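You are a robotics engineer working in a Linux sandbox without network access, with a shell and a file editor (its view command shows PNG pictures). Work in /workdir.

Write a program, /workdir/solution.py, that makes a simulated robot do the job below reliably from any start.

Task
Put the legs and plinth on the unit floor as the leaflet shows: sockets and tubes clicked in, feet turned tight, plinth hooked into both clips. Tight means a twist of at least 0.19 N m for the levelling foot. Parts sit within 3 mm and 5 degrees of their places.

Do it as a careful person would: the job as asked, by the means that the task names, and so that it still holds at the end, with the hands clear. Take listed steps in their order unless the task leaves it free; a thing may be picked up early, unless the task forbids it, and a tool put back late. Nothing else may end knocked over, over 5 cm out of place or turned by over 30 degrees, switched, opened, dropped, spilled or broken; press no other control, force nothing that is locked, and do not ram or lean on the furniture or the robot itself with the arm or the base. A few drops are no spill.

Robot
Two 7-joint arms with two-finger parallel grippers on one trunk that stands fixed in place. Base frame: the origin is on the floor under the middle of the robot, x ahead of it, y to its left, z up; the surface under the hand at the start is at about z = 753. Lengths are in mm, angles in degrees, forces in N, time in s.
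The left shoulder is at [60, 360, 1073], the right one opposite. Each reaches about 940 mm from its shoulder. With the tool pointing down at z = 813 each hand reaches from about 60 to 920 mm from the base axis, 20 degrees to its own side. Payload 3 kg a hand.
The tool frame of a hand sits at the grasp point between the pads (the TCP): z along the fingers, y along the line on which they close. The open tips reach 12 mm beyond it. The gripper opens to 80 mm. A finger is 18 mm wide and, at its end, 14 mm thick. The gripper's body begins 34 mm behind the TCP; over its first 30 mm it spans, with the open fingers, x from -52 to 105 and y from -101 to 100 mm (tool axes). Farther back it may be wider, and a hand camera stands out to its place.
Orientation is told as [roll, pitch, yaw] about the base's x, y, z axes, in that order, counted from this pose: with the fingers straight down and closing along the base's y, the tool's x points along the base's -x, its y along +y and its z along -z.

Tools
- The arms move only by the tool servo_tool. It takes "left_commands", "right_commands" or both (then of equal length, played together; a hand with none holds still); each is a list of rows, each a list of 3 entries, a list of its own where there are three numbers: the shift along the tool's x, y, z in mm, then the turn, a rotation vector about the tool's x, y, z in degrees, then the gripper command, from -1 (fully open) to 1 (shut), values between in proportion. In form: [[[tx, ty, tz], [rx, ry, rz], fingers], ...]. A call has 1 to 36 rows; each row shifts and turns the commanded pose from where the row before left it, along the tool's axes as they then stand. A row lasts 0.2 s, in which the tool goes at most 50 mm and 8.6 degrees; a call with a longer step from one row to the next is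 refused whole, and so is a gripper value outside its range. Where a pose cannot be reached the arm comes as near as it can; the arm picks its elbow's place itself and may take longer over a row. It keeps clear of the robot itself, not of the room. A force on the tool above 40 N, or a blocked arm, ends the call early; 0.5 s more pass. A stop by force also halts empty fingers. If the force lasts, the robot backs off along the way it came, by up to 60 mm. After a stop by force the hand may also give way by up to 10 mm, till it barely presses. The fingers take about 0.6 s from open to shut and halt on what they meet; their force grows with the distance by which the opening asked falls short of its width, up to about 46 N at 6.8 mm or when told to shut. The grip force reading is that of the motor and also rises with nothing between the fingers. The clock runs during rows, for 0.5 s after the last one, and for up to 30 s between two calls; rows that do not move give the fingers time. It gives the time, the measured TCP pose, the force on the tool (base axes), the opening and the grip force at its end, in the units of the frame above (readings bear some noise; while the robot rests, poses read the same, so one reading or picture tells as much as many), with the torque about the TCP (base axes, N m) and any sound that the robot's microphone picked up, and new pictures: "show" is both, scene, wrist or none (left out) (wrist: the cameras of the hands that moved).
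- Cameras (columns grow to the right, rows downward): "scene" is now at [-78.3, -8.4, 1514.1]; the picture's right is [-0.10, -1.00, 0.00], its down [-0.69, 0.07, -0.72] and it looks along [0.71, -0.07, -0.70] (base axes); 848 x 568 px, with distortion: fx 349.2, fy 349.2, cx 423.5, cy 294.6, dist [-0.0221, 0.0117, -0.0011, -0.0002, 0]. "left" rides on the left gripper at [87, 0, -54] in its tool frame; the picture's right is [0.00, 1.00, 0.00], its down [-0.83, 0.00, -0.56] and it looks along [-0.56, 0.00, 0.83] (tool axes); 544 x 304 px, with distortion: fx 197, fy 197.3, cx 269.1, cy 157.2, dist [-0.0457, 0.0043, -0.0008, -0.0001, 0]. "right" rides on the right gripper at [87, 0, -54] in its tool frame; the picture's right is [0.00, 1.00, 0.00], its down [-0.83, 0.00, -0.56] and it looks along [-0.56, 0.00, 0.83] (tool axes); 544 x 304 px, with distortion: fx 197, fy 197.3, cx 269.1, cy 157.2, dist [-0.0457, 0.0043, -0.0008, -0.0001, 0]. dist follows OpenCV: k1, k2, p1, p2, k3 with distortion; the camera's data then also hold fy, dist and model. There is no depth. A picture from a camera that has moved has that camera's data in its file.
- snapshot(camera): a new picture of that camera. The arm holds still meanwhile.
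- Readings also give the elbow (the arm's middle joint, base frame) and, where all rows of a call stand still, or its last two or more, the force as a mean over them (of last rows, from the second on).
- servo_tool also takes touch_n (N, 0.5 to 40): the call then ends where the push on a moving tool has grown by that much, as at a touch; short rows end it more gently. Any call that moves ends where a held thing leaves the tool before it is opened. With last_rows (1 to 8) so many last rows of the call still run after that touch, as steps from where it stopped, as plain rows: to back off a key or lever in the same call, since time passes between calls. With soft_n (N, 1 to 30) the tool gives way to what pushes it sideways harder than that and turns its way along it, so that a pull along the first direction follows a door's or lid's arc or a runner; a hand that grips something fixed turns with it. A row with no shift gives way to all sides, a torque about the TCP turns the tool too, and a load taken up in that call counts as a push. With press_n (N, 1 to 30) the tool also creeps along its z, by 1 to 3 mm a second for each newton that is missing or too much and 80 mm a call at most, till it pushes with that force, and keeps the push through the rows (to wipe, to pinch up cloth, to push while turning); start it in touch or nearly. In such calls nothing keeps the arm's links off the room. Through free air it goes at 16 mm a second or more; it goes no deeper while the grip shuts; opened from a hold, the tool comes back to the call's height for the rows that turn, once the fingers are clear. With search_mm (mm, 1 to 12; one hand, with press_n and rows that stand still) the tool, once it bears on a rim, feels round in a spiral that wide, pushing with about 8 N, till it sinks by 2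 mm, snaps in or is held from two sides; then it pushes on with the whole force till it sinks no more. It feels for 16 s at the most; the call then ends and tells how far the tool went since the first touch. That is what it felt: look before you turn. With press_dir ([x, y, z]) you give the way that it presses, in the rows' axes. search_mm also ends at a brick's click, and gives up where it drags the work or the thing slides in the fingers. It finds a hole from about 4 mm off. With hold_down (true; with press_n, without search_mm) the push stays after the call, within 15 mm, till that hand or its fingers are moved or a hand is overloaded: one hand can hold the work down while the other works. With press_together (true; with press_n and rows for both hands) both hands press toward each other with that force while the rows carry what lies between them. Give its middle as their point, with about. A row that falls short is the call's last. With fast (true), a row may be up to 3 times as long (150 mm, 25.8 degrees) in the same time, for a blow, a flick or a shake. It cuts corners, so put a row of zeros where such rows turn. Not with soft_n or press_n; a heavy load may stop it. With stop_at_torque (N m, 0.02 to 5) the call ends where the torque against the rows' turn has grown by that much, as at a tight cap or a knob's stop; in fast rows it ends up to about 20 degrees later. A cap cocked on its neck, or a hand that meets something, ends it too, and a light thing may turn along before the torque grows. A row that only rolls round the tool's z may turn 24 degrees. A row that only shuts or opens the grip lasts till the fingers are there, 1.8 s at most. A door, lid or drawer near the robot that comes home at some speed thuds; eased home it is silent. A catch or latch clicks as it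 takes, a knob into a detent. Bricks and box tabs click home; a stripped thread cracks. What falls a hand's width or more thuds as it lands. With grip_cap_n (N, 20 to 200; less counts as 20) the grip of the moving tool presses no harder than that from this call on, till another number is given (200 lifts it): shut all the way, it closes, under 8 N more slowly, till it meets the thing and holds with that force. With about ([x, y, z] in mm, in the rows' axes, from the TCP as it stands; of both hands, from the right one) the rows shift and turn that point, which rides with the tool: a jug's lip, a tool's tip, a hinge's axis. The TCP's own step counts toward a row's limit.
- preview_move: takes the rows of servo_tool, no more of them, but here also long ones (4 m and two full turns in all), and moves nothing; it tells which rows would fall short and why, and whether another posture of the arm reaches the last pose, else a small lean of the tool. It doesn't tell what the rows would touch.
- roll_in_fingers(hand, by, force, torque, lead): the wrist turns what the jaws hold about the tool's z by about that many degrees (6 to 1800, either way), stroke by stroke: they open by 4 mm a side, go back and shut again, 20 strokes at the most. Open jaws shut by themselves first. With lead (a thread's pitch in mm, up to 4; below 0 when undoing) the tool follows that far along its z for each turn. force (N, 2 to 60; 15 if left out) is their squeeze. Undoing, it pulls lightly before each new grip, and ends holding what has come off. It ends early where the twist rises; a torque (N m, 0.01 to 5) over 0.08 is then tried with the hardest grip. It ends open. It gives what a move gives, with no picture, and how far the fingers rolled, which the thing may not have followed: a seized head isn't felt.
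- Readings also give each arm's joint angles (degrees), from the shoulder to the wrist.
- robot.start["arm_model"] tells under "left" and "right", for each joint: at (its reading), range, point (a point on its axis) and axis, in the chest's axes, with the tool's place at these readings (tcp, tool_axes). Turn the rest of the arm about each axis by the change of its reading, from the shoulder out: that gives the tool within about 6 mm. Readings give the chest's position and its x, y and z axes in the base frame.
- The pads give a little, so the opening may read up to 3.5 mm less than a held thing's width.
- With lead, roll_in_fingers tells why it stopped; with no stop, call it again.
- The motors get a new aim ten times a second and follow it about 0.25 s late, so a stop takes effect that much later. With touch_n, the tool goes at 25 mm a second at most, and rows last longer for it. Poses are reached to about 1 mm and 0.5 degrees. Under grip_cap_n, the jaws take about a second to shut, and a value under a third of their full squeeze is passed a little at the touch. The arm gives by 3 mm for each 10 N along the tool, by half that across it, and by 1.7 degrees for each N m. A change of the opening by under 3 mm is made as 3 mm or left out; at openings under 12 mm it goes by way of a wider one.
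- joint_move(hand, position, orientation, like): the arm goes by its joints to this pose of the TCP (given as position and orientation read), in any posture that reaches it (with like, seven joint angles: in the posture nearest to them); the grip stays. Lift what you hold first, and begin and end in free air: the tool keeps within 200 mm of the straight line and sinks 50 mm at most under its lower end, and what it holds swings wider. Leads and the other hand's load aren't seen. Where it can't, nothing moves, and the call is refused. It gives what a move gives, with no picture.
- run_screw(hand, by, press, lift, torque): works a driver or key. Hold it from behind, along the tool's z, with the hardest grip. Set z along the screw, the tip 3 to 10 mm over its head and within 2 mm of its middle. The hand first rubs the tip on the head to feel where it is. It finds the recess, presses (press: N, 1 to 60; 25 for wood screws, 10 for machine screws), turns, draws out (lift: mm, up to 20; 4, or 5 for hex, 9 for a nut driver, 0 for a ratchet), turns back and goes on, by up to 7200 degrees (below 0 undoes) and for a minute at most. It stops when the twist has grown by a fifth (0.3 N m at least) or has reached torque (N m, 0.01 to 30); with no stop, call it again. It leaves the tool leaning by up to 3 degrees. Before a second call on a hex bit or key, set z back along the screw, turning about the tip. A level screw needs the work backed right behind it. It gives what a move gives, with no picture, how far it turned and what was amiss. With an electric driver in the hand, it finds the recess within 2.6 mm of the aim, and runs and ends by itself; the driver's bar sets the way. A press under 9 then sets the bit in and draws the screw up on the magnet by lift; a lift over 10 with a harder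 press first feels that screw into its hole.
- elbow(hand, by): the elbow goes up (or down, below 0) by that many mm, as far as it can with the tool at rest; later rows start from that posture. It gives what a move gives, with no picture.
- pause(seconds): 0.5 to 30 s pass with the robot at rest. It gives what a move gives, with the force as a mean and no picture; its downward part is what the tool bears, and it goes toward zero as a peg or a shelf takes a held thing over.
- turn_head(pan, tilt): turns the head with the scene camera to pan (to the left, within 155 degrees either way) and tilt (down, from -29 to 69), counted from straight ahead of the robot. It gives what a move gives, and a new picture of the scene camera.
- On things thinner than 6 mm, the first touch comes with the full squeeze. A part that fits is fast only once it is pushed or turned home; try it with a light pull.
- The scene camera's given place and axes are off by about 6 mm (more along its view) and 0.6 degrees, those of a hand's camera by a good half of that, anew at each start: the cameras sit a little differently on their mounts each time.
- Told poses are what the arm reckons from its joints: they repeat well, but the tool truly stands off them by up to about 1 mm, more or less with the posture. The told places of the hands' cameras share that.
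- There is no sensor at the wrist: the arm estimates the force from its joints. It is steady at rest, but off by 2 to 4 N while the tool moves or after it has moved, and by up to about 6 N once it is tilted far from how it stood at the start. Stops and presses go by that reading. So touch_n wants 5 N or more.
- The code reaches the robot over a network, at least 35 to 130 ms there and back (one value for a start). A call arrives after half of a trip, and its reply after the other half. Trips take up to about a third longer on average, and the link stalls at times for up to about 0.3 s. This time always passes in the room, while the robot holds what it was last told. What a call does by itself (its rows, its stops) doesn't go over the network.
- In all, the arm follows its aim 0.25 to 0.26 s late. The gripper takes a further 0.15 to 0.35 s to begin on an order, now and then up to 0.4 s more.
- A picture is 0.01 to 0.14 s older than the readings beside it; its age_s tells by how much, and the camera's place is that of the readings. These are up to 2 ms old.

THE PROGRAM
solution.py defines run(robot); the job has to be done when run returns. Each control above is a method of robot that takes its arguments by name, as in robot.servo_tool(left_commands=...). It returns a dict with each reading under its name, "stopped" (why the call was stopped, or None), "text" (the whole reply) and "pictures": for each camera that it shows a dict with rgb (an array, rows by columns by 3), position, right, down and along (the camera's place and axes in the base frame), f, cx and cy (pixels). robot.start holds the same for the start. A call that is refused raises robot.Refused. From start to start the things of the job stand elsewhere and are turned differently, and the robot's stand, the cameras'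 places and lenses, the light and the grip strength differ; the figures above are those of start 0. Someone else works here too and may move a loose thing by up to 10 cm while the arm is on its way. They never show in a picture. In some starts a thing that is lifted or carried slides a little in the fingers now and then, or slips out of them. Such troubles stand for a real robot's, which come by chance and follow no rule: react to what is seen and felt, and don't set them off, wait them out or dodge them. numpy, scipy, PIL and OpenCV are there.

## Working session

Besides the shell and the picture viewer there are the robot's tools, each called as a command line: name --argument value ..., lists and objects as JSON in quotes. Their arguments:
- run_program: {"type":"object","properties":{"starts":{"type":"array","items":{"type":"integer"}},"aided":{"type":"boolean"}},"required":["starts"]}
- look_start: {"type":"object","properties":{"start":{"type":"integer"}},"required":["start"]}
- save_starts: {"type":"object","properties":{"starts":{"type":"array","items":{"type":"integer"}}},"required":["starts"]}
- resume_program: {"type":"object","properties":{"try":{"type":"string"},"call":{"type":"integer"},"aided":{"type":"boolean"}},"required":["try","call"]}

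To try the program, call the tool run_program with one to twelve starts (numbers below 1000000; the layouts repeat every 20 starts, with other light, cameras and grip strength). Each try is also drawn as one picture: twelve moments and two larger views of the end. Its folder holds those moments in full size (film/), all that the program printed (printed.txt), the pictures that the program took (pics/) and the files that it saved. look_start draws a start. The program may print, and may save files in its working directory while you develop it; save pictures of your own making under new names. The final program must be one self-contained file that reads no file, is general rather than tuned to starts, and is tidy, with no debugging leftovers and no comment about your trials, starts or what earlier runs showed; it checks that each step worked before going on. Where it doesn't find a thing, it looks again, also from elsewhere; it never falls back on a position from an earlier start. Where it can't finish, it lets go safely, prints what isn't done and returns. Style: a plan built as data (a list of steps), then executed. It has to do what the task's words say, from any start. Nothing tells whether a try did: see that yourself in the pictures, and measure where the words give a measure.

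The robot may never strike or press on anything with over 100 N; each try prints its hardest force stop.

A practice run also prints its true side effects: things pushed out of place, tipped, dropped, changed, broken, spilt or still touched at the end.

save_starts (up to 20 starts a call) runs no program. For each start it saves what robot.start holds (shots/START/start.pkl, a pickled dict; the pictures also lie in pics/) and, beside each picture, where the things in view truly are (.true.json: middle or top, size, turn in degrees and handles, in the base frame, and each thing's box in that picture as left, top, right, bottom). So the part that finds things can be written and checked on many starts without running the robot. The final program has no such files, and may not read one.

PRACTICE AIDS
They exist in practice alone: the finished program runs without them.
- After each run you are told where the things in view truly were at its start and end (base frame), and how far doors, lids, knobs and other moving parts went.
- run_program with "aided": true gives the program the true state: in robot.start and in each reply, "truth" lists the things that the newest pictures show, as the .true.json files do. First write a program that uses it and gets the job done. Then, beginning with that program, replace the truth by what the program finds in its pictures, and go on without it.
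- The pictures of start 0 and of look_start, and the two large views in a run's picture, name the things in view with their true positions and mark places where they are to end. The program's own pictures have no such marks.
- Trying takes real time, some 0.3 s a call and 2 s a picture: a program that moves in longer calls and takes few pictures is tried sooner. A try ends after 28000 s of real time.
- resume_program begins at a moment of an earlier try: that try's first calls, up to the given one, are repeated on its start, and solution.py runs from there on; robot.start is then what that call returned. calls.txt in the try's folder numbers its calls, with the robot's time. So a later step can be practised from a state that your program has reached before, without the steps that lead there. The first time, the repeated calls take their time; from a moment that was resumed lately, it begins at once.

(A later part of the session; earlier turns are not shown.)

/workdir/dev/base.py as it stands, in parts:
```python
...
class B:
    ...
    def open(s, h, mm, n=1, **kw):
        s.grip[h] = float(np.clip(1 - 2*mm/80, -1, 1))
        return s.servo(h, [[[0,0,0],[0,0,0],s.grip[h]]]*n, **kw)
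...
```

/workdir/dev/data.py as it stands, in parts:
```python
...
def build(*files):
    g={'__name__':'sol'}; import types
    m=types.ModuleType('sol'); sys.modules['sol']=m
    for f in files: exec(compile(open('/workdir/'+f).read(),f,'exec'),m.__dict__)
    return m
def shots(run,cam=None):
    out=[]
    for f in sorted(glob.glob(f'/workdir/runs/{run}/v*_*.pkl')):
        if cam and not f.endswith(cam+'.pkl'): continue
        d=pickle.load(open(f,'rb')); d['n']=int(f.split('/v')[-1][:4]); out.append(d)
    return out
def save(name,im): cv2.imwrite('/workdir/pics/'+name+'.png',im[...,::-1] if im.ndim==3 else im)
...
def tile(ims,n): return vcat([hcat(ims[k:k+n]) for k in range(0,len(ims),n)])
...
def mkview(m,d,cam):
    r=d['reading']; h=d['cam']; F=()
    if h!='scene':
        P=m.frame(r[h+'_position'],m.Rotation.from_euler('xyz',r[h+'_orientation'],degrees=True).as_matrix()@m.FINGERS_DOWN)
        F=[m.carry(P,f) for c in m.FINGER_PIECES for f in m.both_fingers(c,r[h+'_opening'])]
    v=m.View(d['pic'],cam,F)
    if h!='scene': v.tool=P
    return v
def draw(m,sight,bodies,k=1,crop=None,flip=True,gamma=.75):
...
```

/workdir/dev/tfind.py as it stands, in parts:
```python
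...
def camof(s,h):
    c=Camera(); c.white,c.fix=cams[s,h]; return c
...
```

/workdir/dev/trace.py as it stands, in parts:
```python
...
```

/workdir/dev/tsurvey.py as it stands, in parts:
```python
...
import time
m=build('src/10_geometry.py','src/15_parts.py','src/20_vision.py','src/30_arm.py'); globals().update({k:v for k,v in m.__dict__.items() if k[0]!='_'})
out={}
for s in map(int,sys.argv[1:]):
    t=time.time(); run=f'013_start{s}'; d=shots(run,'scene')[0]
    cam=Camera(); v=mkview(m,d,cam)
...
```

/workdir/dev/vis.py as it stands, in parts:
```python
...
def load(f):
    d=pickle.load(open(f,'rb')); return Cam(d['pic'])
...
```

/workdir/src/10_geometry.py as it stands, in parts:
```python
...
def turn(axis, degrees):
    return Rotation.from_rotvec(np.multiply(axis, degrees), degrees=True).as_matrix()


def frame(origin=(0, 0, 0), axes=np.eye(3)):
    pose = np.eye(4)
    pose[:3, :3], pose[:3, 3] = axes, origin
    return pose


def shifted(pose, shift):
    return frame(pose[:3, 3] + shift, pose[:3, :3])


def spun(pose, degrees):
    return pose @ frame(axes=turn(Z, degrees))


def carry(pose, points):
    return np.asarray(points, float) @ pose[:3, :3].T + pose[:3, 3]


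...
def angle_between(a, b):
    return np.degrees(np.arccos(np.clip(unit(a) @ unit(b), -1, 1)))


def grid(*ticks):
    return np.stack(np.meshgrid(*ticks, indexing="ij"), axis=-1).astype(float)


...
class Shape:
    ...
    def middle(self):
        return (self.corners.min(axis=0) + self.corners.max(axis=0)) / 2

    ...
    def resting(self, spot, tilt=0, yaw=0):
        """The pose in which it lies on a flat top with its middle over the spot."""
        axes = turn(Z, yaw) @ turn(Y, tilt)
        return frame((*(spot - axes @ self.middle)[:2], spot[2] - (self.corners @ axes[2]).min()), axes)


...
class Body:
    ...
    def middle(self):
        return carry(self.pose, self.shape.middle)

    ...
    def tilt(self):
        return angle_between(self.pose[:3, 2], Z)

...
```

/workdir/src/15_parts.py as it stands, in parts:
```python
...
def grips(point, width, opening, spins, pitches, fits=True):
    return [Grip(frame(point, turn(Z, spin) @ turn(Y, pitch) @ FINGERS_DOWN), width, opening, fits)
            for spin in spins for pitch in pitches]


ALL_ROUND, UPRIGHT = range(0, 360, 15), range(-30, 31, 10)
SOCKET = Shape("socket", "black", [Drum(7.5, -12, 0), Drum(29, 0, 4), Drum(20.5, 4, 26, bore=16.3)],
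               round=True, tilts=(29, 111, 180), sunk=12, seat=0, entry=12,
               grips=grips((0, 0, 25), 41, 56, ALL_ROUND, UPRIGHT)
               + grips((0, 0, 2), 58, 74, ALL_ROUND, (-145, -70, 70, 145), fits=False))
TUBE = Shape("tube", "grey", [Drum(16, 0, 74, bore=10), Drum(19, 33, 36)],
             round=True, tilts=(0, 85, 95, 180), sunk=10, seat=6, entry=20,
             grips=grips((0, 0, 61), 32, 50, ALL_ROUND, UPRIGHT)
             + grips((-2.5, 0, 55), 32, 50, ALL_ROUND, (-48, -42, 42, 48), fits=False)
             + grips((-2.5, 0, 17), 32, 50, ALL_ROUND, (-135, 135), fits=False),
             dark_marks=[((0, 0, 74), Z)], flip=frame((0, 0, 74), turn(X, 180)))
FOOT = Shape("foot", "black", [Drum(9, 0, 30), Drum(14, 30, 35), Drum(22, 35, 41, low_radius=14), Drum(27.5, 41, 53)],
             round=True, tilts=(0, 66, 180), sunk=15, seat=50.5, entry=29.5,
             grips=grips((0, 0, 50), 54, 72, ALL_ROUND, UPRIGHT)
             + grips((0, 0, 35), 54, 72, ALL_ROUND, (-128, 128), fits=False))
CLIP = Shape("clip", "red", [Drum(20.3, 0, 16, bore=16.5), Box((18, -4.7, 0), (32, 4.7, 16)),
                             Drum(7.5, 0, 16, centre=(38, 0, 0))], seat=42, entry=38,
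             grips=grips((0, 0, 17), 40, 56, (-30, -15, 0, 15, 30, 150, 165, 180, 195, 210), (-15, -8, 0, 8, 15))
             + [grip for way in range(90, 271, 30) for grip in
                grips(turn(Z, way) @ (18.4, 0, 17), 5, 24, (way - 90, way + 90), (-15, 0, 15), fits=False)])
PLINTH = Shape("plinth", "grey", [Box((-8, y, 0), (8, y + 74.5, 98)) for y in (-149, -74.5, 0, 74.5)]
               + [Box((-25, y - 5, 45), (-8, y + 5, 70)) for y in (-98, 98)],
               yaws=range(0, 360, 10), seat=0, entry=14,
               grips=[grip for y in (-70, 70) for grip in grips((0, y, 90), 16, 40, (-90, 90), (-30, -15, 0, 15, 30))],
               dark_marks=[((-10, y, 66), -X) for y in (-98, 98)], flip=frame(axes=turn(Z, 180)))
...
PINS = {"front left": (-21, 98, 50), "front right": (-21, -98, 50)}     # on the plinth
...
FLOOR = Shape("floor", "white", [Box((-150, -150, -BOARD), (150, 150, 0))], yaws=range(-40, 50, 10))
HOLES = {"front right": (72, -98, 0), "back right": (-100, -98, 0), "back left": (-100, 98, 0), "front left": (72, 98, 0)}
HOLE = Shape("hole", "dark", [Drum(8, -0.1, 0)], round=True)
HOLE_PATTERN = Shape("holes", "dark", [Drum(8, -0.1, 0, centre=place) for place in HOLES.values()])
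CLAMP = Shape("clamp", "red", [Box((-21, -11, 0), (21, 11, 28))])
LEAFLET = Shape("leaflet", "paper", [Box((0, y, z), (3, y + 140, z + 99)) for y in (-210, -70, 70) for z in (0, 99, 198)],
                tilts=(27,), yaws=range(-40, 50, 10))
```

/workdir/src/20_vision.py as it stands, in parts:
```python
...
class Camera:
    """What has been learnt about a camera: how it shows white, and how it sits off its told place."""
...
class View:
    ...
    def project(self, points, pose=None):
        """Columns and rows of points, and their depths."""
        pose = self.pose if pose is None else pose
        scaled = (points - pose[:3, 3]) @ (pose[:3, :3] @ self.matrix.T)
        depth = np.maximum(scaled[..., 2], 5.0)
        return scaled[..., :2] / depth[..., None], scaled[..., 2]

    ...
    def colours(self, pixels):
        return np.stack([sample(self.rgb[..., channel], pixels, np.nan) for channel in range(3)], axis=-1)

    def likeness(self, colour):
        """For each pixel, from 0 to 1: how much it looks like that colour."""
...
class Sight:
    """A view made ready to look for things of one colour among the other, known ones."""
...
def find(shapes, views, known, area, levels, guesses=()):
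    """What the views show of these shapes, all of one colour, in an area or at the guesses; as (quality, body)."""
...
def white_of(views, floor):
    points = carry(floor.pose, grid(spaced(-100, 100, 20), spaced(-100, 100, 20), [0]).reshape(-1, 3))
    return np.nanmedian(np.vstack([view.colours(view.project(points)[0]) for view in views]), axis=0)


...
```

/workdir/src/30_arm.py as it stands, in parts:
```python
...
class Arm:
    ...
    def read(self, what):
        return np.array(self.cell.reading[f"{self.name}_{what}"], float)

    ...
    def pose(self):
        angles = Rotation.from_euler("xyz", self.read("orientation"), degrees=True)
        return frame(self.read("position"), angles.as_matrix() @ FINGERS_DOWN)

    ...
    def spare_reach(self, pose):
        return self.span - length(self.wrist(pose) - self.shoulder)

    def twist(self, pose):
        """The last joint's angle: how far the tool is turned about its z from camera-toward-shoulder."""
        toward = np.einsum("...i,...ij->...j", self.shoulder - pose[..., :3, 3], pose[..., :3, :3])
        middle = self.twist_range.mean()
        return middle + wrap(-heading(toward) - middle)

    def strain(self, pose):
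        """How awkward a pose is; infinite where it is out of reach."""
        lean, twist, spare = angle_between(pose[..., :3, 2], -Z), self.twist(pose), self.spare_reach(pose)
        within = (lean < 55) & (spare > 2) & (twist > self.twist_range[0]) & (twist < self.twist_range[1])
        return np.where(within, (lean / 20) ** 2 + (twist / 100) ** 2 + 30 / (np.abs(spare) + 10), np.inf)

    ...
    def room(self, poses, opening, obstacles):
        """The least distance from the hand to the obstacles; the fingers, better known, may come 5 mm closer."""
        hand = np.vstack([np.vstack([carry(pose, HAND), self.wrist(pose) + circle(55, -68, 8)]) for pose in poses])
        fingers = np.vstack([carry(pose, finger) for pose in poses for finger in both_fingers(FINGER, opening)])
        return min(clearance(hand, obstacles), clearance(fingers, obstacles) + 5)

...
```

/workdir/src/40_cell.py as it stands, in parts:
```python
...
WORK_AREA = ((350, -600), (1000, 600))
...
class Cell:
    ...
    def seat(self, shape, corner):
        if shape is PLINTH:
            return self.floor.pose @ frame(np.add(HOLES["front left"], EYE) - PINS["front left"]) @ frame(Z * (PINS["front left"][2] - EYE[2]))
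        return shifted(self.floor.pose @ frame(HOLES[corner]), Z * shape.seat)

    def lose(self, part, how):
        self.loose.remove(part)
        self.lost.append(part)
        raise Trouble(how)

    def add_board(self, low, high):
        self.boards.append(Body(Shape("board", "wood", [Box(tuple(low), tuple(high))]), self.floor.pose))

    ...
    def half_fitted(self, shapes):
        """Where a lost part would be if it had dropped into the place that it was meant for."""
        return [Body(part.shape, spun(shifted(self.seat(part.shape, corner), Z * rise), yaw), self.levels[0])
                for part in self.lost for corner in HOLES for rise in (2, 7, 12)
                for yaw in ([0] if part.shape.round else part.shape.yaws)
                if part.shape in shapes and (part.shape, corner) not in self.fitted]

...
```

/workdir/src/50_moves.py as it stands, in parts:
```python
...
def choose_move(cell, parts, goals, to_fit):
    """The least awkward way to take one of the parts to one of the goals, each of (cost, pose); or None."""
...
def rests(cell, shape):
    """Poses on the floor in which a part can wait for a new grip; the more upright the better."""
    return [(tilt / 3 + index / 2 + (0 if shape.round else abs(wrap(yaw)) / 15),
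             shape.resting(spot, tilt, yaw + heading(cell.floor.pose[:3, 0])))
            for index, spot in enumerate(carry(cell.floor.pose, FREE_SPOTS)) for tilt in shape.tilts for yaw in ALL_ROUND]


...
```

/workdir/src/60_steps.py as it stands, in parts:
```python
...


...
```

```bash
    """Sees how the held part lies in the fingers: it may have slid along them or tipped between them."""
    part, tool = arm.held, arm.pose
    axes = axes_along(tool[:3, 1], np.cross(part.pose[:3, 2], tool[:3, 1]))
    guesses = [part.at(tool @ frame(axes=turn(Y, tip)) @ inverse(arm.grip.pose)) for tip in (0, -12, 12)]
    seen, quality = best_match(guesses, cell.sights(part, views), 10, (4, 4, 1.5, 0, 5, 5), axes)
    if quality < CONFIRMED:
        raise Trouble(f"cannot see how the {part.shape.name} lies in the hand")
    if part.shape is not PLINTH and angle_between(seen.pose[:3, 2], part.pose[:3, 2]) < 4:
        seen, _ = best_match([part.at(part.pose)], cell.sights(part, views), 10, (4, 4, 1.5, 0, 5, 0), axes)
    part.pose, arm.grip = seen.pose, replace(arm.grip, pose=inverse(seen.pose) @ tool)


def release(arm):
    arm.ease()
    arm.held = None
    arm.set_opening(arm.grip.opening)
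    arm.glide(shifted(arm.aim, Z * HOVER))


def lay_down(cell, move):
    arm = move.arm
    arm.travel(shifted(move.goal @ arm.grip.pose, Z * HOVER))
    arm.glide(shifted(move.goal @ arm.grip.pose, Z * 10))
    arm.feel(14)
    move.part.ground = cell.levels[0]
    move.part.pose[2, 3] = move.goal[2, 3]
    release(arm)


def fetch(cell, shape, seats):
    """Takes a part for one of these poses, first laying it down anew where no grip suits both ends of its way."""
    cell.search([np.r_[part.middle[:2], cell.levels[0]] for part in cell.lost])
    for _ in range(5):
        parts = [part for part in cell.loose if part.shape is shape]
        choices = [[cell.in_work], parts] if cell.in_work in parts else [parts]
        for parts, to_fit in itertools.product(choices, (True, False)):
            move = choose_move(cell, parts, [(0, seat) for seat in seats] if to_fit else rests(cell, shape), to_fit)
            if move:
                break
        else:
            raise Trouble(f"there is no way to take a {shape.name} to its place")
        if not move.arm.held:
            take(cell, move)
        if to_fit:
            return move
        lay_down(cell, move)
    raise Trouble(f"no grip on the {shape.name} suits its place")

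E
cat > src/60_steps.py <<'E'

# ---------------------------------------------------------------------------- the steps

TAKES = {TUBE: SOCKET, CLIP: TUBE, FOOT: TUBE}      # what each part goes into or onto
EYE_LEAD = 20                   # a clip starts turned back by this much, since its leg turns once the foot is tight
THREAD, PITCH = 1440, 3.0       # the foot's thread: degrees from first bite to its end, mm a turn
TIGHT = 0.19                    # N m
FOOT_GRIP = FOOT.grips[0]


def offer(cell, shape, corner, yaw=0):
    """Brings a part to just above its place, lined up by one picture of both. Returns the arm."""
    seat = spun(cell.seat(shape, corner), yaw)
    move = fetch(cell, shape, [spun(seat, spin) for spin in ALL_ROUND] if shape.round else [seat])
    arm = move.arm
    taker = cell.fitted[TAKES[shape], corner] if shape in TAKES else Body(HOLE, seat)
    arm.travel(shifted(move.goal @ arm.grip.pose, Z * (shape.entry + (16 if shape in TAKES else 44))))
    views = [arm.look()]
    measure_grip(cell, arm, views)
    seen = cell.measure(taker, views, 4, (3, 3, 0, 0, 0, 0))
    goal = shifted(move.goal, 0 if seen is None else (seen - taker.pose)[:3, 3]) @ arm.grip.pose
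    arm.glide(shifted(goal, Z * (shape.entry + 12)), shifted(goal, Z * (shape.entry + 4)))
    arm.heard = ""
    return arm


def above_seat(cell, part, corner):
    return part.pose[2, 3] - cell.seat(part.shape, corner)[2, 3]


def leave(cell, arm, corner, rise=0.0):
    """Lets go of a part and looks whether it stays in its place, or by that rise above it."""
    part = arm.held
    release(arm)
    seat = shifted(cell.seat(part.shape, corner), Z * rise)
    part.pose = frame(seat[:3, 3], turn(Z, heading(part.pose[:3, 0])))
    for stations in ((), CLOSE_BY):
        views = arm.look_round(part.middle, stations) or [arm.look()]
        seen = cell.measure(part, views, 4, (3, 3, 3, 0, 0, 5))
        if seen is not None and length((seen - seat)[:3, 3]) < 5:
            part.pose = frame(seat[:3, 3], seen[:3, :3])
            cell.loose.remove(part)
            cell.fitted[part.shape, corner] = part
            return
    cell.lose(part, f"the {part.shape.name} is not in its place")


def click_in(cell, shape, corner):
    arm = offer(cell, shape, corner)
    arm.press(30, search_mm=6)
    for push in (lambda: arm.press(30, (STILL,) * 6), lambda: arm.feel(15, 40)):
        if "snap" not in arm.heard and above_seat(cell, arm.held, corner) < shape.entry - 3:
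            push()
    if "snap" not in arm.heard:
        raise Trouble(f"the {shape.name} did not click in")
    leave(cell, arm, corner)


def slip_on_clip(cell, corner):
    arm = offer(cell, CLIP, corner, EYE_LEAD)
    for force in (10, 20):
        if above_seat(cell, arm.held, corner) > 3:
            arm.press(force, search_mm=6)
    if above_seat(cell, arm.held, corner) > 5:
        raise Trouble("the clip did not slide down to the collar")
    leave(cell, arm, corner)


def start_foot(cell, corner):
    arm, on_thread = offer(cell, FOOT, corner), THREAD / 360 * PITCH
    arm.feel(FOOT.entry)
    if above_seat(cell, arm.held, corner) > on_thread + 6:
        arm.press(8, search_mm=6)
    if above_seat(cell, arm.held, corner) > on_thread + 6:
        raise Trouble("the foot did not go into its tube")
    leave(cell, arm, corner, on_thread)


def stroke(cell, arm, corner, degrees, force):
    """Grips a foot and turns it clockwise under a push. Tells the twist felt at the end."""
    foot, (low, high) = cell.fitted[FOOT, corner], arm.twist_range
    twist = np.clip(arm.twist(arm.aim), low, high - degrees)
    arm.roll(twist - arm.twist(arm.aim))
    arm.glide(arm.posed(carry(foot.pose, FOOT_GRIP.pose[:3, 3]), twist=twist))
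    arm.set_opening(0)
    if abs(arm.read("opening") - FOOT_GRIP.width) > 3.5:
        arm.set_opening(FOOT_GRIP.opening)
        raise Trouble("the fingers did not get hold of the foot")
    arm.press(force)
    slack = arm.read("moment")[2]
    stopped = arm.roll(degrees, press_n=force)
    felt = arm.read("moment")[2] - slack
    cell.turned[corner] += arm.twist(arm.pose) - twist
    foot.pose[2, 3] = cell.seat(FOOT, corner)[2, 3] + max(0, THREAD - cell.turned[corner]) / 360 * PITCH
    arm.ease()
    arm.set_opening(FOOT_GRIP.opening)
    if stopped:
        raise Trouble(f"the turn of the foot was stopped ({stopped})")
    return felt


def eye_heading(cell, arm, corner):
    """Looks past the foot at the clip, and tells how far its eye is turned back from the plinth's side."""
    clip, front = cell.fitted[CLIP, corner], cell.floor.pose[:3, 0]
    facing = np.clip(arm.twist(frame(arm.aim[:3, 3], axes_along(-Z, clip.pose[:3, 0]))), *arm.twist_range)
    for twist in (facing, *np.linspace(*arm.twist_range, 4)):
        arm.roll(twist - arm.twist(arm.aim))
        guesses = [clip.at(spun(clip.pose, yaw)) for yaw in range(0, 360, 10)]
        seen, quality = best_match(guesses, cell.sights(clip, [arm.look()]), 3, (3, 3, 0, 0, 0, 10))
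        if quality > CONFIRMED and angle_between(seen.pose[:3, 0], arm.pose[:3, 0]) < 100:
            clip.pose = frame(clip.pose[:3, 3], seen.pose[:3, :3])
            return wrap(heading(clip.pose[:3, 0]) - heading(front))
    raise Trouble("cannot see the clip's eye")


def tighten(cell, corner):
    """Screws a foot down, and on till its leg turns along: under a firm push that takes twice the twist asked for."""
    foot = cell.fitted[FOOT, corner]
    arm = cell.nearest_arm(foot.middle)
    arm.set_opening(FOOT_GRIP.opening)
    arm.travel(arm.posed(carry(foot.pose, FOOT_GRIP.pose[:3, 3] + Z * HOVER)))
    arm.glide(shifted(arm.aim, -Z * HOVER), row_mm=12)
    while cell.turned[corner] < THREAD - 50:
        stroke(cell, arm, corner, min(285, THREAD - 30 - cell.turned[corner]), 12)
    if (CLIP, corner) in cell.fitted:
        lacking = (eye_heading(cell, arm, corner) - EYE_LEAD / 2) % 360 + EYE_LEAD / 2
        for _ in range(20):
            stroke(cell, arm, corner, min(285, lacking), 25)
            lacking = (eye_heading(cell, arm, corner) + 2) % 360 - 2
            if lacking < 1.5:
                break
        else:
            raise Trouble("the clip's eye does not come round to the plinth's side")
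    else:
        for k in range(5):
            stroke(cell, arm, corner, 30, 25)
    arm.glide(shifted(arm.aim, Z * HOVER))
    seen = cell.measure(foot, [arm.look()], 6, (3, 3, 6, 0, 0, 0))
    if seen is None or above_seat(cell, foot.at(seen), corner) > 4:
        raise Trouble("the foot has not gone down")


def hook_plinth(cell):
    move = fetch(cell, PLINTH, [cell.seat(PLINTH, None)])
    arm, watcher, plinth = move.arm, cell.other(move.arm), move.part
    arm.travel(shifted(move.goal @ arm.grip.pose, Z * (PLINTH.entry + 12)))
    views = watcher.look_round(move.goal[:3, 3] + (-20, watcher.side * 70, 60), ((220, 10, -60), (220, 10, 0), (220, 10, 60), (220, 10, 120)))
    measure_grip(cell, arm, views)
    arm.glide(shifted(move.goal @ arm.grip.pose, Z * (PLINTH.entry + 4)))
    watcher.look()
    arm.feel(PLINTH.entry + 10)
    watcher.look()
    if above_seat(cell, plinth, None) > 4:
        raise Trouble("the plinth's pins did not go into the eyes")
    watcher.park()
    leave(cell, arm, None)


def clear_hands(cell):
    for arm in cell.arms:
        arm.park()


# ---------------------------------------------------------------------------- the plan

TRIES = 5


@dataclass
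class Step:
    text: str
    action: callable
    arguments: tuple = ()


PLAN = [Step("find the unit floor", find_floor),
        Step("find the parts", find_parts),
        *(Step(f"click in the {corner} socket", click_in, (SOCKET, corner)) for corner in HOLES),
        *(Step(f"click in the {corner} tube", click_in, (TUBE, corner)) for corner in HOLES),
        *(Step(f"slip a clip onto the {corner} tube", slip_on_clip, (corner,)) for corner in PINS),
        *(step for corner in HOLES for step in (Step(f"set the {corner} foot into its tube", start_foot, (corner,)),
                                                Step(f"turn the {corner} foot tight", tighten, (corner,)))),
        Step("hook the plinth into both clips", hook_plinth),
        Step("take the hands clear", clear_hands)]


def back_off(cell):
    """After a trouble: no push stays on, empty fingers open, and both hands rise out of the work."""
    for arm in cell.arms:
        arm.ease()
        if not arm.held:
            arm.set_opening(max(arm.asked_opening, arm.read("opening") + 16))
        arm.aim = arm.pose
        if arm.aim[2, 3] < ROUGH_LEVEL + 180:
            arm.glide(shifted(arm.aim, Z * 45), row_mm=12)


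def let_go(cell):
    """Lays down what is held, on the floor or else where it came from."""
    for arm in cell.arms:
        if arm.held:
            move = choose_move(cell, [arm.held], rests(cell, arm.held.shape), to_fit=False)
            lay_down(cell, move or Move(arm, arm.held, arm.grip, cell.taken_from))


def attempt(cell, step):
    for count in range(TRIES):
        try:
            if count:
                back_off(cell)
            step.action(cell, *step.arguments)
            return True
        except (Trouble, cell.robot.Refused) as trouble:
            print(f"Trying to {step.text}: {trouble}.")
    return False


def run(robot):
    cell = Cell(robot)
    for index, step in enumerate(PLAN):
        if not attempt(cell, step):
            attempt(cell, Step("let go", let_go))
            attempt(cell, PLAN[-1])
            print("Not done: " + "; ".join(step.text for step in PLAN[index:-1]) + ".")
            return
    print("Done: sockets and tubes clicked in, feet tight, plinth hooked into both clips.")
E
cat > dev/trace.py <<'E'


# ---- dev only
import pickle, time, traceback
def say(*a):
    with open('log.txt','a') as f: print(*[np.round(x,2).tolist() if isinstance(x,(np.ndarray,float,np.floating)) else x for x in a],file=f)
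class Traced:
    """dev proxy: logs every call and keeps every picture"""
    def __init__(s,robot):
        s.r=robot; s.start=robot.start; s.Refused=robot.Refused; s.n=0; s.last=robot.start; s.truth=None
        pickle.dump(robot.start,open('start.pkl','wb'))
    def __getattr__(s,name):
        def call(**k):
            l=getattr(s.r,name)(**k); s.n+=1
            if name=='servo_tool':
                h='left' if 'left_commands' in k else 'right'; s.last=l
                extra=[x[:110] for x in l["text"].split('\n') if not x.startswith(('left_','right_','chest','head','time','pictures','stops so')) and 'joints allow' not in x]
                o={a:b for a,b in k.items() if a!='press_dir' and 'commands' not in a}
                say(f"  #{s.n} {l['time']} {h[0]}{len(k[h+'_commands'])} {o or ''} p={l[h+'_position']} o={l[h+'_orientation']} F={l[h+'_contact_force']} Mz={l[h+'_moment'][2]} op={l[h+'_opening']} q467={[l[h+'_joint angles'][i] for i in (3,5,6)]} {extra or ''}".replace(', ',','))
            if name=='preview_move' and 'short' in l['text']: say(f'  #{s.n} preview',l['text'][:150])
            for cam,p in (l.get('pictures') or {}).items():
                pickle.dump(dict(pic=p,cam=cam,reading={a:b for a,b in s.last.items() if a not in('pictures','arm_model')},truth=l.get('truth')),open(f'v{s.n:04d}_{cam}.pkl','wb')); say(f'  #{s.n} picture {cam}')
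                s.truth=l.get('truth')
            return l
        return call
NAME={'socket':'leg socket','tube':'leg tube','foot':'levelling foot','clip':'plinth clip','plinth':'plinth board'}
def describe(b):
    out=f"{b.shape.name} {b.middle.round(1).tolist()} tilt {b.tilt:.0f} yaw {heading(b.pose[:3,0]):.1f}"
    T=[t for t in (R.truth or []) if t['name']==NAME.get(b.shape.name)]
    if T:
        t=min(T,key=lambda t:length(t['centre']-b.middle)); out+=f" ERR {(b.middle-t['centre']).round(1).tolist()} ttilt {t['tilt']}"+('' if b.shape.round else f" tyaw {wrap(t['yaw']+90)}")
    return out
def traced(name,show):
    f=globals()[name]
    def g(*a,**k):
        t=time.process_time(); r=f(*a,**k); show(r,a,time.process_time()-t); return r
    globals()[name]=g
import sys as _sys
def _bm(r,a,t):
    who=_sys._getframe(2).f_code.co_name
    if who not in('calibrate','find'): say('    MATCH',who,_sys._getframe(3).f_code.co_name,describe(r[0]),f'q {r[1]:.2f}')
traced('best_match',_bm)
traced('find',lambda r,a,t:[say('    FIND',[s.name for s in a[0]],len(r),f'{t:.1f}s')]+[say('       ',describe(b),f'q {q:.2f} g {b.ground:.0f}') for q,b in r])
traced('choose_move',lambda r,a,t:say('    MOVE','fit' if a[-1] is True else 'rest',f'{t:.1f}s',r and (r.arm.name,describe(r.part),r.grip.pose[:3,3].round().tolist(),'pitch',round(angle_between(r.grip.pose[:3,2],-Z)),'twists',[round(float(r.arm.twist(p@r.grip.pose))) for p in(r.part.pose,r.goal)],'spare',[round(float(r.arm.spare_reach(p@r.grip.pose))) for p in(r.part.pose,r.goal)])))
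traced('stroke',lambda r,a,t:say('    STROKE',a[2],a[3],a[4],'felt',r,'turned',a[0].turned[a[2]]))
traced('calibrate',lambda r,a,t:say('    CAL',a[1].pose[:3,3],heading(a[1].pose[:3,0])))
_attempt=attempt
def attempt(cell,step):
    say('STEP',step.text,'#',R.n); ok=_attempt(cell,step)
    try: pickle.dump({'cams':{a.name:(a.camera.white,a.camera.fix) for a in cell.arms},'floor':cell.floor.pose},open('cams.pkl','wb'))
    except Exception: pass
    return ok
_print=print
def print(*a,**k):
    if not k: say('TROUBLE',*a); a=(f'#{R.n}',)+tuple(str(x)[:200] for x in a)
    _print(*a,**k)
_run=run
def run(robot):
    global R
    R=Traced(robot)
    try: _run(R)
    except Exception: say(traceback.format_exc()); raise
E
cat > dev/mk.sh <<'E'
#!/bin/sh
# dev/mk.sh [trace] [extra files]
cd /workdir; cat src/*.py > solution.py
if [ "$1" = trace ]; then shift; cat dev/trace.py "$@" >> solution.py; fi
python3 -c "import ast;ast.parse(open('solution.py').read())"; wc -l solution.py
E
chmod +x dev/mk.sh; dev/mk.sh trace; python3 -m pyflakes solution.py 2>&1 | head; cd dev; python3 tsurvey.py 7 18 | grep leaf; python3 - <<'E'
import json,glob
for s in (7,12,13,15,17,18):
    j=json.load(open(glob.glob(f'/workdir/shots/{s}/pics/*scene.true.json')[0])); j=j if isinstance(j,list) else j.get('things',j)
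    print(s,[(t['name'],t.get('centre'),t.get('yaw')) for t in j if 'lea' in t['name']])
E
```

```text
1365 solution.py
python3.13: No module named pyflakes
7 []
12 []
13 []
15 []
17 []
18 []Traceback (most recent call last):
  File "/workdir/dev/tsurvey.py", line 12, in <module>
    cams[h]=c=Camera(); W=[mkview(m,x,c) for x in shots(run,h)[:6]]; c.white=white_of(W,floor); V+=W
                           ~~~~~~^^^^^^^
  File "/workdir/dev/data.py", line 24, in mkview
    F=[m.carry(P,f) for c in m.FINGER_PIECES for f in m.both_fingers(c,r[h+'_opening'])]
                             ^^^^^^^^^^^^^^^
AttributeError: module 'sol' has no attribute 'FINGER_PIECES'
```

```bash
cd /workdir && sed -i 's/FINGER_PIECES/FINGER_OUTLINES/' dev/data.py && python3 - <<'E'
p='src/40_cell.py'; s=open(p).read()
i=s.index('        if shape is PLINTH:\n            return self.floor.pose @ frame(np.add'); j=s.index('    def lose')
s=s[:i]+'''        return shifted(self.floor.pose @ frame(PLACES[corner]), Z * shape.seat)

'''+s[j:]
s=s.replace("for part in self.lost for corner in HOLES for rise in (2, 7, 12)","for part in self.lost for corner in ([\"front\"] if part.shape is PLINTH else HOLES) for rise in (2, 7, 12)")
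open(p,'w').write(s)
p='src/15_parts.py'; s=open(p).read()
s=s.replace('HOLE = Shape("hole"','PLACES = {**HOLES, "front": (131, 0, 0)}\nHOLE = Shape("hole"')
open(p,'w').write(s)
p='src/60_steps.py'; s=open(p).read()
s=s.replace('cell.seat(PLINTH, None)','cell.seat(PLINTH, "front")').replace('above_seat(cell, plinth, None)','above_seat(cell, plinth, "front")').replace('leave(cell, arm, None)','leave(cell, arm, "front")')
open(p,'w').write(s)
E
dev/mk.sh trace; cd dev; python3 tsurvey.py 7 12 13 15 17 18 | grep leaf | cut -c1-100; cat > tplan.py <<'E'
from data import *
import time
m=build(*sorted(f[9:] for f in glob.glob('/workdir/src/*.py'))); globals().update({k:v for k,v in m.__dict__.items() if k[0]!='_'})
class Fake:
    start=pickle.load(open('/workdir/shots/0/start.pkl','rb'))
    def preview_move(s,**k): assert len(list(k.values())[0])<=36; return {'text':'ok'}
def mkcell():
    c=Cell(Fake()); c.floor=Body(FLOOR,frame((720,-60,758))); c.boards=[c.floor]; c.add_board((-3000,-3000,-100),(3000,3000,-18)); c.add_board((-165,210,-18),(180,400,0)); c.add_board((-165,-425,-18),(175,-200,0))
    c.fixtures=[Body(LEAFLET,LEAFLET.resting(np.array([1020,-60,740.]),27,10))]+[Body(CLAMP,frame((712,y,740),turn(Z,90))) for y in(100,-220)]
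    c.loose=[Body(PLINTH,frame((725,-459.5,758),turn(Z,-90)))]+[Body(CLIP,frame((x,y,758),turn(Z,a))) for x,y,a in((620,-395,-31),(820,-364,21))]
    for i in range(4):
        x=600+85*i; c.loose+=[Body(SOCKET,frame((x,202,758))),Body(FOOT,frame((x,292,743))),Body(TUBE,frame((x,-300,748)))]
    return c
def show(r,t): return r and f"{r.arm.name} {r.part.middle.round()} tilt {r.part.tilt:.0f}->{angle_between(r.goal[:3,2],Z):.0f} at {r.goal[:3,3].round()} grip {r.grip.pose[:3,3].round()} pitch {angle_between(r.grip.pose[:3,2],-Z):.0f} twist {[round(float(r.arm.twist(p@r.grip.pose))) for p in(r.part.pose,r.goal)]} spare {[round(float(r.arm.spare_reach(p@r.grip.pose))) for p in(r.part.pose,r.goal)]} {t:.1f}s"
def do(c,shape,corner,parts=None,v=True):
    seat=spun(c.seat(shape,corner),20 if shape is CLIP else 0); parts=parts or [p for p in c.loose if p.shape is shape]
    for k in range(5):
        t=time.time(); r=choose_move(c,parts,[(0,spun(seat,a)) for a in(ALL_ROUND if shape.round else[0])],True)
        if r:
            if v: print(shape.name,corner,show(r,time.time()-t))
            r.part.pose=r.goal; c.loose.remove(r.part); c.fitted[shape,corner]=r.part; return k
        r=choose_move(c,parts,rests(c,shape),False)
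        if v: print('  relay',show(r,time.time()-t))
        if not r: return 'X'
        r.part.pose=r.goal; parts=[r.part]
    return 'L'
if __name__=='__main__':
    c=mkcell()
    for shape,cs in((SOCKET,HOLES),(TUBE,HOLES),(CLIP,PINS),(FOOT,HOLES),(PLINTH,['front'])):
        for k in cs: do(c,shape,k)
E
python3 tplan.py
```

```text
1364 solution.py
   leaflet [] [] 3.3
   leaflet [(np.float64(0.8), array([1018., -113.,  873.]), -3, np.float64(27.0))] [] 3.5
   leaflet [(np.float64(0.87), array([1023.,  -73.,  873.]), 2, np.float64(27.0))] [] 3.4
   leaflet [(np.float64(0.77), array([1063.,  -47.,  873.]), 13, np.float64(27.0))] [] 3.4
   leaflet [(np.float64(0.9), array([1032., -100.,  873.]), -3, np.float64(27.0))] [] 3.5
   leaflet [] [] 3.2
socket front right right [600. 202. 765.] tilt 0->0 at [ 792. -158.  758.] grip [ 0.  0. 25.] pitch 10 twist [1, 0] spare [55, 75] 0.0s
socket back right left [685. 202. 765.] tilt 0->0 at [ 620. -158.  758.] grip [ 0.  0. 25.] pitch 0 twist [1, 2] spare [157, 40] 0.0s
socket back left left [770. 202. 765.] tilt 0->0 at [620.  38. 758.] grip [ 0.  0. 25.] pitch 0 twist [2, 0] spare [75, 155] 0.0s
socket front left left [855. 202. 765.] tilt 0->0 at [792.  38. 758.] grip [ 0.  0. 25.] pitch 10 twist [4, 7] spare [24, 35] 0.0s
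tube front right right [ 600. -300.  785.] tilt 0->0 at [ 792. -158.  764.] grip [ 0.  0. 61.] pitch 0 twist [6, 0] spare [261, 47] 0.0s
tube back right right [ 685. -300.  785.] tilt 0->0 at [ 620. -158.  764.] grip [ 0.  0. 61.] pitch 0 twist [5, 5] spare [177, 211] 0.0s
tube back left right [ 770. -300.  785.] tilt 0->0 at [620.  38. 764.] grip [ 0.  0. 61.] pitch 0 twist [5, 5] spare [93, 119] 0.0s
tube front left right [ 855. -300.  785.] tilt 0->0 at [792.  38. 764.] grip [ 0.  0. 61.] pitch 10 twist [5, -2] spare [41, 7] 0.0s
  relay right [ 631. -401.  766.] tilt 0->0 at [647. -60. 758.] grip [-16.  -9.  17.] pitch 15 twist [96, 94] spare [255, 159] 0.3s
  relay right [660. -60. 766.] tilt 0->0 at [647. -60. 758.] grip [-16.   9.  17.] pitch 0 twist [-32, -32] spare [151, 151] 0.2s
  relay right [660. -60. 766.] tilt 0->0 at [647. -60. 758.] grip [-16.   9.  17.] pitch 0 twist [-32, -32] spare [151, 151] 0.2s
  relay right [660. -60. 766.] tilt 0->0 at [647. -60. 758.] grip [-16.   9.  17.] pitch 0 twist [-32, -32] spare [151, 151] 0.2s
  relay right [660. -60. 766.] tilt 0->0 at [647. -60. 758.] grip [-16.   9.  17.] pitch 0 twist [-32, -32] spare [151, 151] 0.2s
  relay right [660. -60. 766.] tilt 0->0 at [647. -60. 758.] grip [-16.   9.  17.] pitch 0 twist [-32, -32] spare [151, 151] 0.2s
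  relay right [660. -60. 766.] tilt 0->0 at [647. -60. 758.] grip [-16.   9.  17.] pitch 0 twist [-32, -32] spare [151, 151] 0.1s
  relay right [660. -60. 766.] tilt 0->0 at [647. -60. 758.] grip [-16.   9.  17.] pitch 0 twist [-32, -32] spare [151, 151] 0.1s
  relay right [660. -60. 766.] tilt 0->0 at [647. -60. 758.] grip [-16.   9.  17.] pitch 0 twist [-32, -32] spare [151, 151] 0.1s
  relay right [660. -60. 766.] tilt 0->0 at [647. -60. 758.] grip [-16.   9.  17.] pitch 0 twist [-32, -32] spare [151, 151] 0.2s
foot front right right [600. 292. 770.] tilt 0->0 at [ 792. -158.  808.] grip [ 0.  0. 50.] pitch 20 twist [7, 1] spare [17, 112] 0.0s
foot back right left [685. 292. 770.] tilt 0->0 at [ 620. -158.  808.] grip [ 0.  0. 50.] pitch 0 twist [-6, 2] spare [174, 45] 0.0s
foot back left left [770. 292. 770.] tilt 0->0 at [620.  38. 808.] grip [ 0.  0. 50.] pitch 0 twist [-5, 0] spare [90, 161] 0.0s
foot front left left [855. 292. 770.] tilt 0->0 at [792.  38. 808.] grip [ 0.  0. 50.] pitch 10 twist [-5, 7] spare [38, 42] 0.0s
  relay right [ 725. -451.  807.] tilt 0->0 at [714. -60. 758.] grip [  0. -70.  90.] pitch 0 twist [-9, -71] spare [204, 114] 0.0s
  relay right [706. -60. 807.] tilt 0->0 at [714. -60. 758.] grip [  0. -70.  90.] pitch 0 twist [-71, -71] spare [114, 114] 0.0s
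  relay right [706. -60. 807.] tilt 0->0 at [714. -60. 758.] grip [  0. -70.  90.] pitch 0 twist [-71, -71] spare [114, 114] 0.0s
  relay right [706. -60. 807.] tilt 0->0 at [714. -60. 758.] grip [  0. -70.  90.] pitch 0 twist [-71, -71] spare [114, 114] 0.0s
  relay right [706. -60. 807.] tilt 0->0 at [714. -60. 758.] grip [  0. -70.  90.] pitch 0 twist [-71, -71] spare [114, 114] 0.0s
```

```bash
cd /workdir/dev && cat > t1.py <<'E'
from tplan import *
c=mkcell()
for k in HOLES:
    for sh in(SOCKET,TUBE,FOOT): c.fitted[sh,k]=Body(sh,c.seat(sh,k))
c.loose=c.loose[:1]; a=c.arms[1]; P=c.loose[0]
for g in PLINTH.grips:
    pick,put=P.pose@g.pose,c.seat(PLINTH,'front')@g.pose
    if np.isfinite(a.strain(put)): print(g.pose[:3,2:].T,a.strain(pick),a.twist(pick),a.spare_reach(put),[(b.shape.name,round(a.room([p],40,[b]),1)) for p,B in((pick,c.things),(put,c.fixtures+list(c.fitted.values()))) for b in B if a.room([p],40,[b])<20])
ims=[]
for s in(7,18,13):
    d=shots(f'013_start{s}','scene')[0]; cam=Camera(); v=mkview(m,d,cam); px=v.rgb.reshape(-1,3); lo=px.min(1); cam.white=np.median(px[lo>np.percentile(lo,95)],0)
    floor=find([FLOOR],[v],[],WORK_AREA,[735])[0][1]; cam.white=white_of([v],floor); v.told=shifted(v.told,(720,-60,749)-floor.middle); floor.pose[:3,3]=720,-60,758
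    m.FOUND=0.2; Ls=find([LEAFLET],[v],[floor],((820,-310),(1320,190)),[740]); m.FOUND=.55; print([(round(q,2),b.middle.round(),b.tilt.round()) for q,b in Ls])
    S=Sight(v,'paper',[floor]); ims.append(draw(m,S,[b for q,b in Ls],2,200,flip=False)); ims.append(np.repeat((S.likeness[100:300,320:520]*255).astype(np.uint8)[...,None],3,2))
save('m1',tile(ims,6))
E
python3 t1.py
```

```text
[[ -0.     0.5   -0.87]
 [  0.   -70.    90.  ]] 6.110317638283563 -193.87839726355327 4.477174118429957 [('plinth', 6.7), ('foot', -0.1)]
[[  0.     0.5   -0.87]
 [  0.   -70.    90.  ]] 2.3706953367956456 -13.878397263553211 4.477174118429957 [('plinth', 11.4), ('foot', -0.1)]
[(np.float64(0.23), array([1140.,  -22.,  873.]), np.float64(27.0))]
[(np.float64(0.87), array([ 983., -175.,  884.]), np.float64(29.0))]
[(np.float64(0.26), array([1154.,  -58.,  873.]), np.float64(27.0))]
```

View /workdir/pics/m1.png

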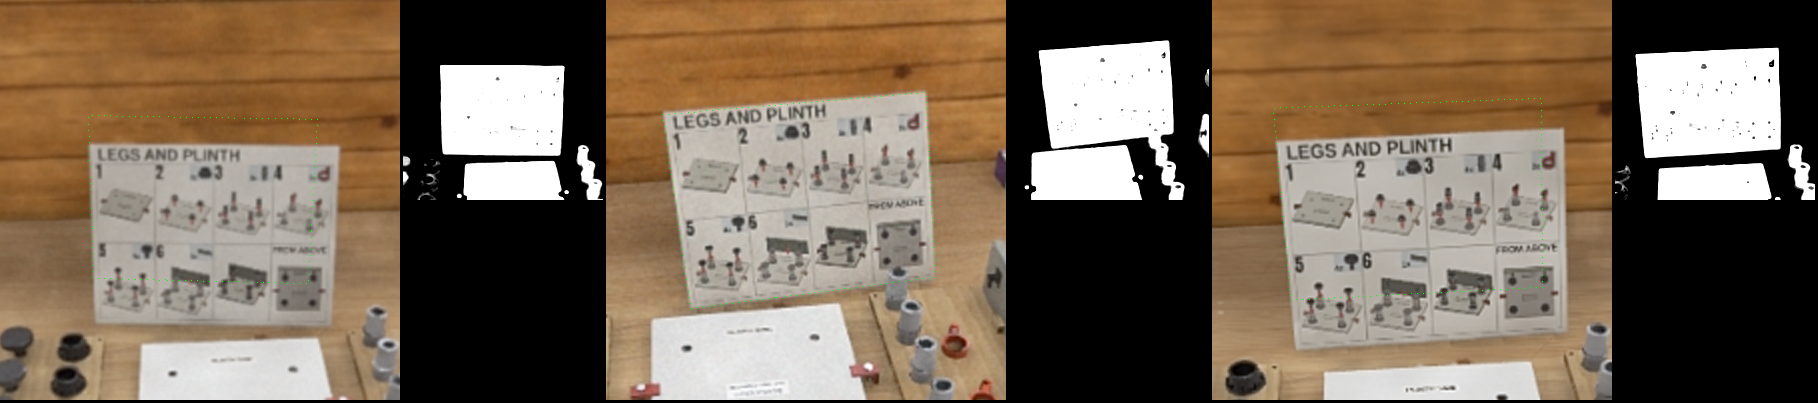

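```bash
cd /workdir/dev && cat > t1.py <<'E'
from tplan import *
c=mkcell()
for k in HOLES:
    for sh in(SOCKET,TUBE,FOOT): c.fitted[sh,k]=Body(sh,c.seat(sh,k))
c.loose=c.loose[:1]; a=c.arms[1]; P=c.loose[0]
for y in(-55,-60,-65,-70,-80):
  for z in(90,93,96):
    out=[]
    for p in(-20,-25,-30,-35):
        g=[g for g in grips((0,y,z),16,26,(90,),(p,))][0]
        pick,put=P.pose@g.pose,c.seat(PLINTH,'front')@g.pose
        out.append(f"{a.spare_reach(put):5.1f} {a.room([pick],26,[P]):4.1f} {a.room([put],26,list(c.fitted.values())):4.1f}")
    print(y,z,' | '.join(out),a.twist(pick).round())
E
python3 t1.py
```

```text
-55 90  -3.5 10.0 10.1 |  -0.5  3.5  8.9 |   1.9  0.3  5.9 |   3.7  0.2  2.9 -15.0
-55 93  -3.3 10.0 10.2 |  -0.3  6.5  9.3 |   2.1  0.3  8.7 |   3.9  0.2  5.9 -15.0
-55 96  -3.2 10.0 11.4 |  -0.2  9.5  9.9 |   2.3  1.3  8.8 |   4.1  0.2  8.2 -15.0
-60 90  -2.4 10.0  6.1 |   0.5  5.8  5.4 |   2.8  5.3  4.8 |   4.5  5.2  2.9 -15.0
-60 93  -2.2 10.0  6.3 |   0.6  8.0  5.4 |   3.0  5.3  4.8 |   4.7  5.2  4.3 -15.0
-60 96  -2.1 10.0  8.9 |   0.8 10.0  7.4 |   3.2  5.4  5.9 |   4.9  5.2  4.3 -15.0
-65 90  -1.3 10.0  2.8 |   1.4 10.0  1.8 |   3.6 10.0  1.2 |   5.3  8.4  0.8 -15.0
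-65 93  -1.2 10.0  5.8 |   1.6 10.0  4.4 |   3.8 10.0  2.9 |   5.5 10.0  1.3 -15.0
-65 96  -1.1 10.0  8.8 |   1.8 10.0  7.4 |   4.0 10.0  5.9 |   5.7 10.0  4.3 -15.0
-70 90  -0.3 10.0  2.8 |   2.4 10.0  1.4 |   4.5 10.0 -0.1 |   6.0  8.4 -0.3 -16.0
-70 93  -0.2 10.0  5.8 |   2.5 10.0  4.4 |   4.7 10.0  2.9 |   6.3 10.0  1.3 -15.0
-70 96  -0.0 10.0  8.8 |   2.7 10.0  7.4 |   4.9 10.0  5.9 |   6.5 10.0  4.3 -15.0
-80 90   1.6 10.0  2.8 |   4.1 10.0  1.4 |   6.1 10.0 -0.1 |   7.4  8.4 -0.3 -16.0
-80 93   1.8 10.0  5.8 |   4.3 10.0  4.4 |   6.3 10.0  2.9 |   7.7 10.0  1.3 -16.0
-80 96   1.9 10.0  8.8 |   4.5 10.0  7.4 |   6.5 10.0  5.9 |   7.9 10.0  4.3 -16.0
```

```bash
cd /workdir/dev && cat > t1.py <<'E'
from tfind import *
ims=[]
for s,h in((7,'left'),(17,'right')):
  v=mkview(m,shots(f'013_start{s}',h)[7],camof(s,h))
  for x in(9,):
    P=grid([x],np.arange(30,90,.125),np.arange(-45,20,.125))[0].transpose(1,0,2)
    im=(255*np.clip(np.nan_to_num(v.colours(v.project(carry(v.tool,P))[0]))/255,0,1)**.7).astype(np.uint8)
    for y in range(40,90,10): im[:,(y-30)*8]=(255,0,0)
    for z in range(-40,20,10): im[(z+45)*8]=(0,0,255) if z==0 else (255,0,0)
    ims.append(im)
save('m1',tile(ims,4))
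E
python3 t1.py
```

```text
(no output)
```

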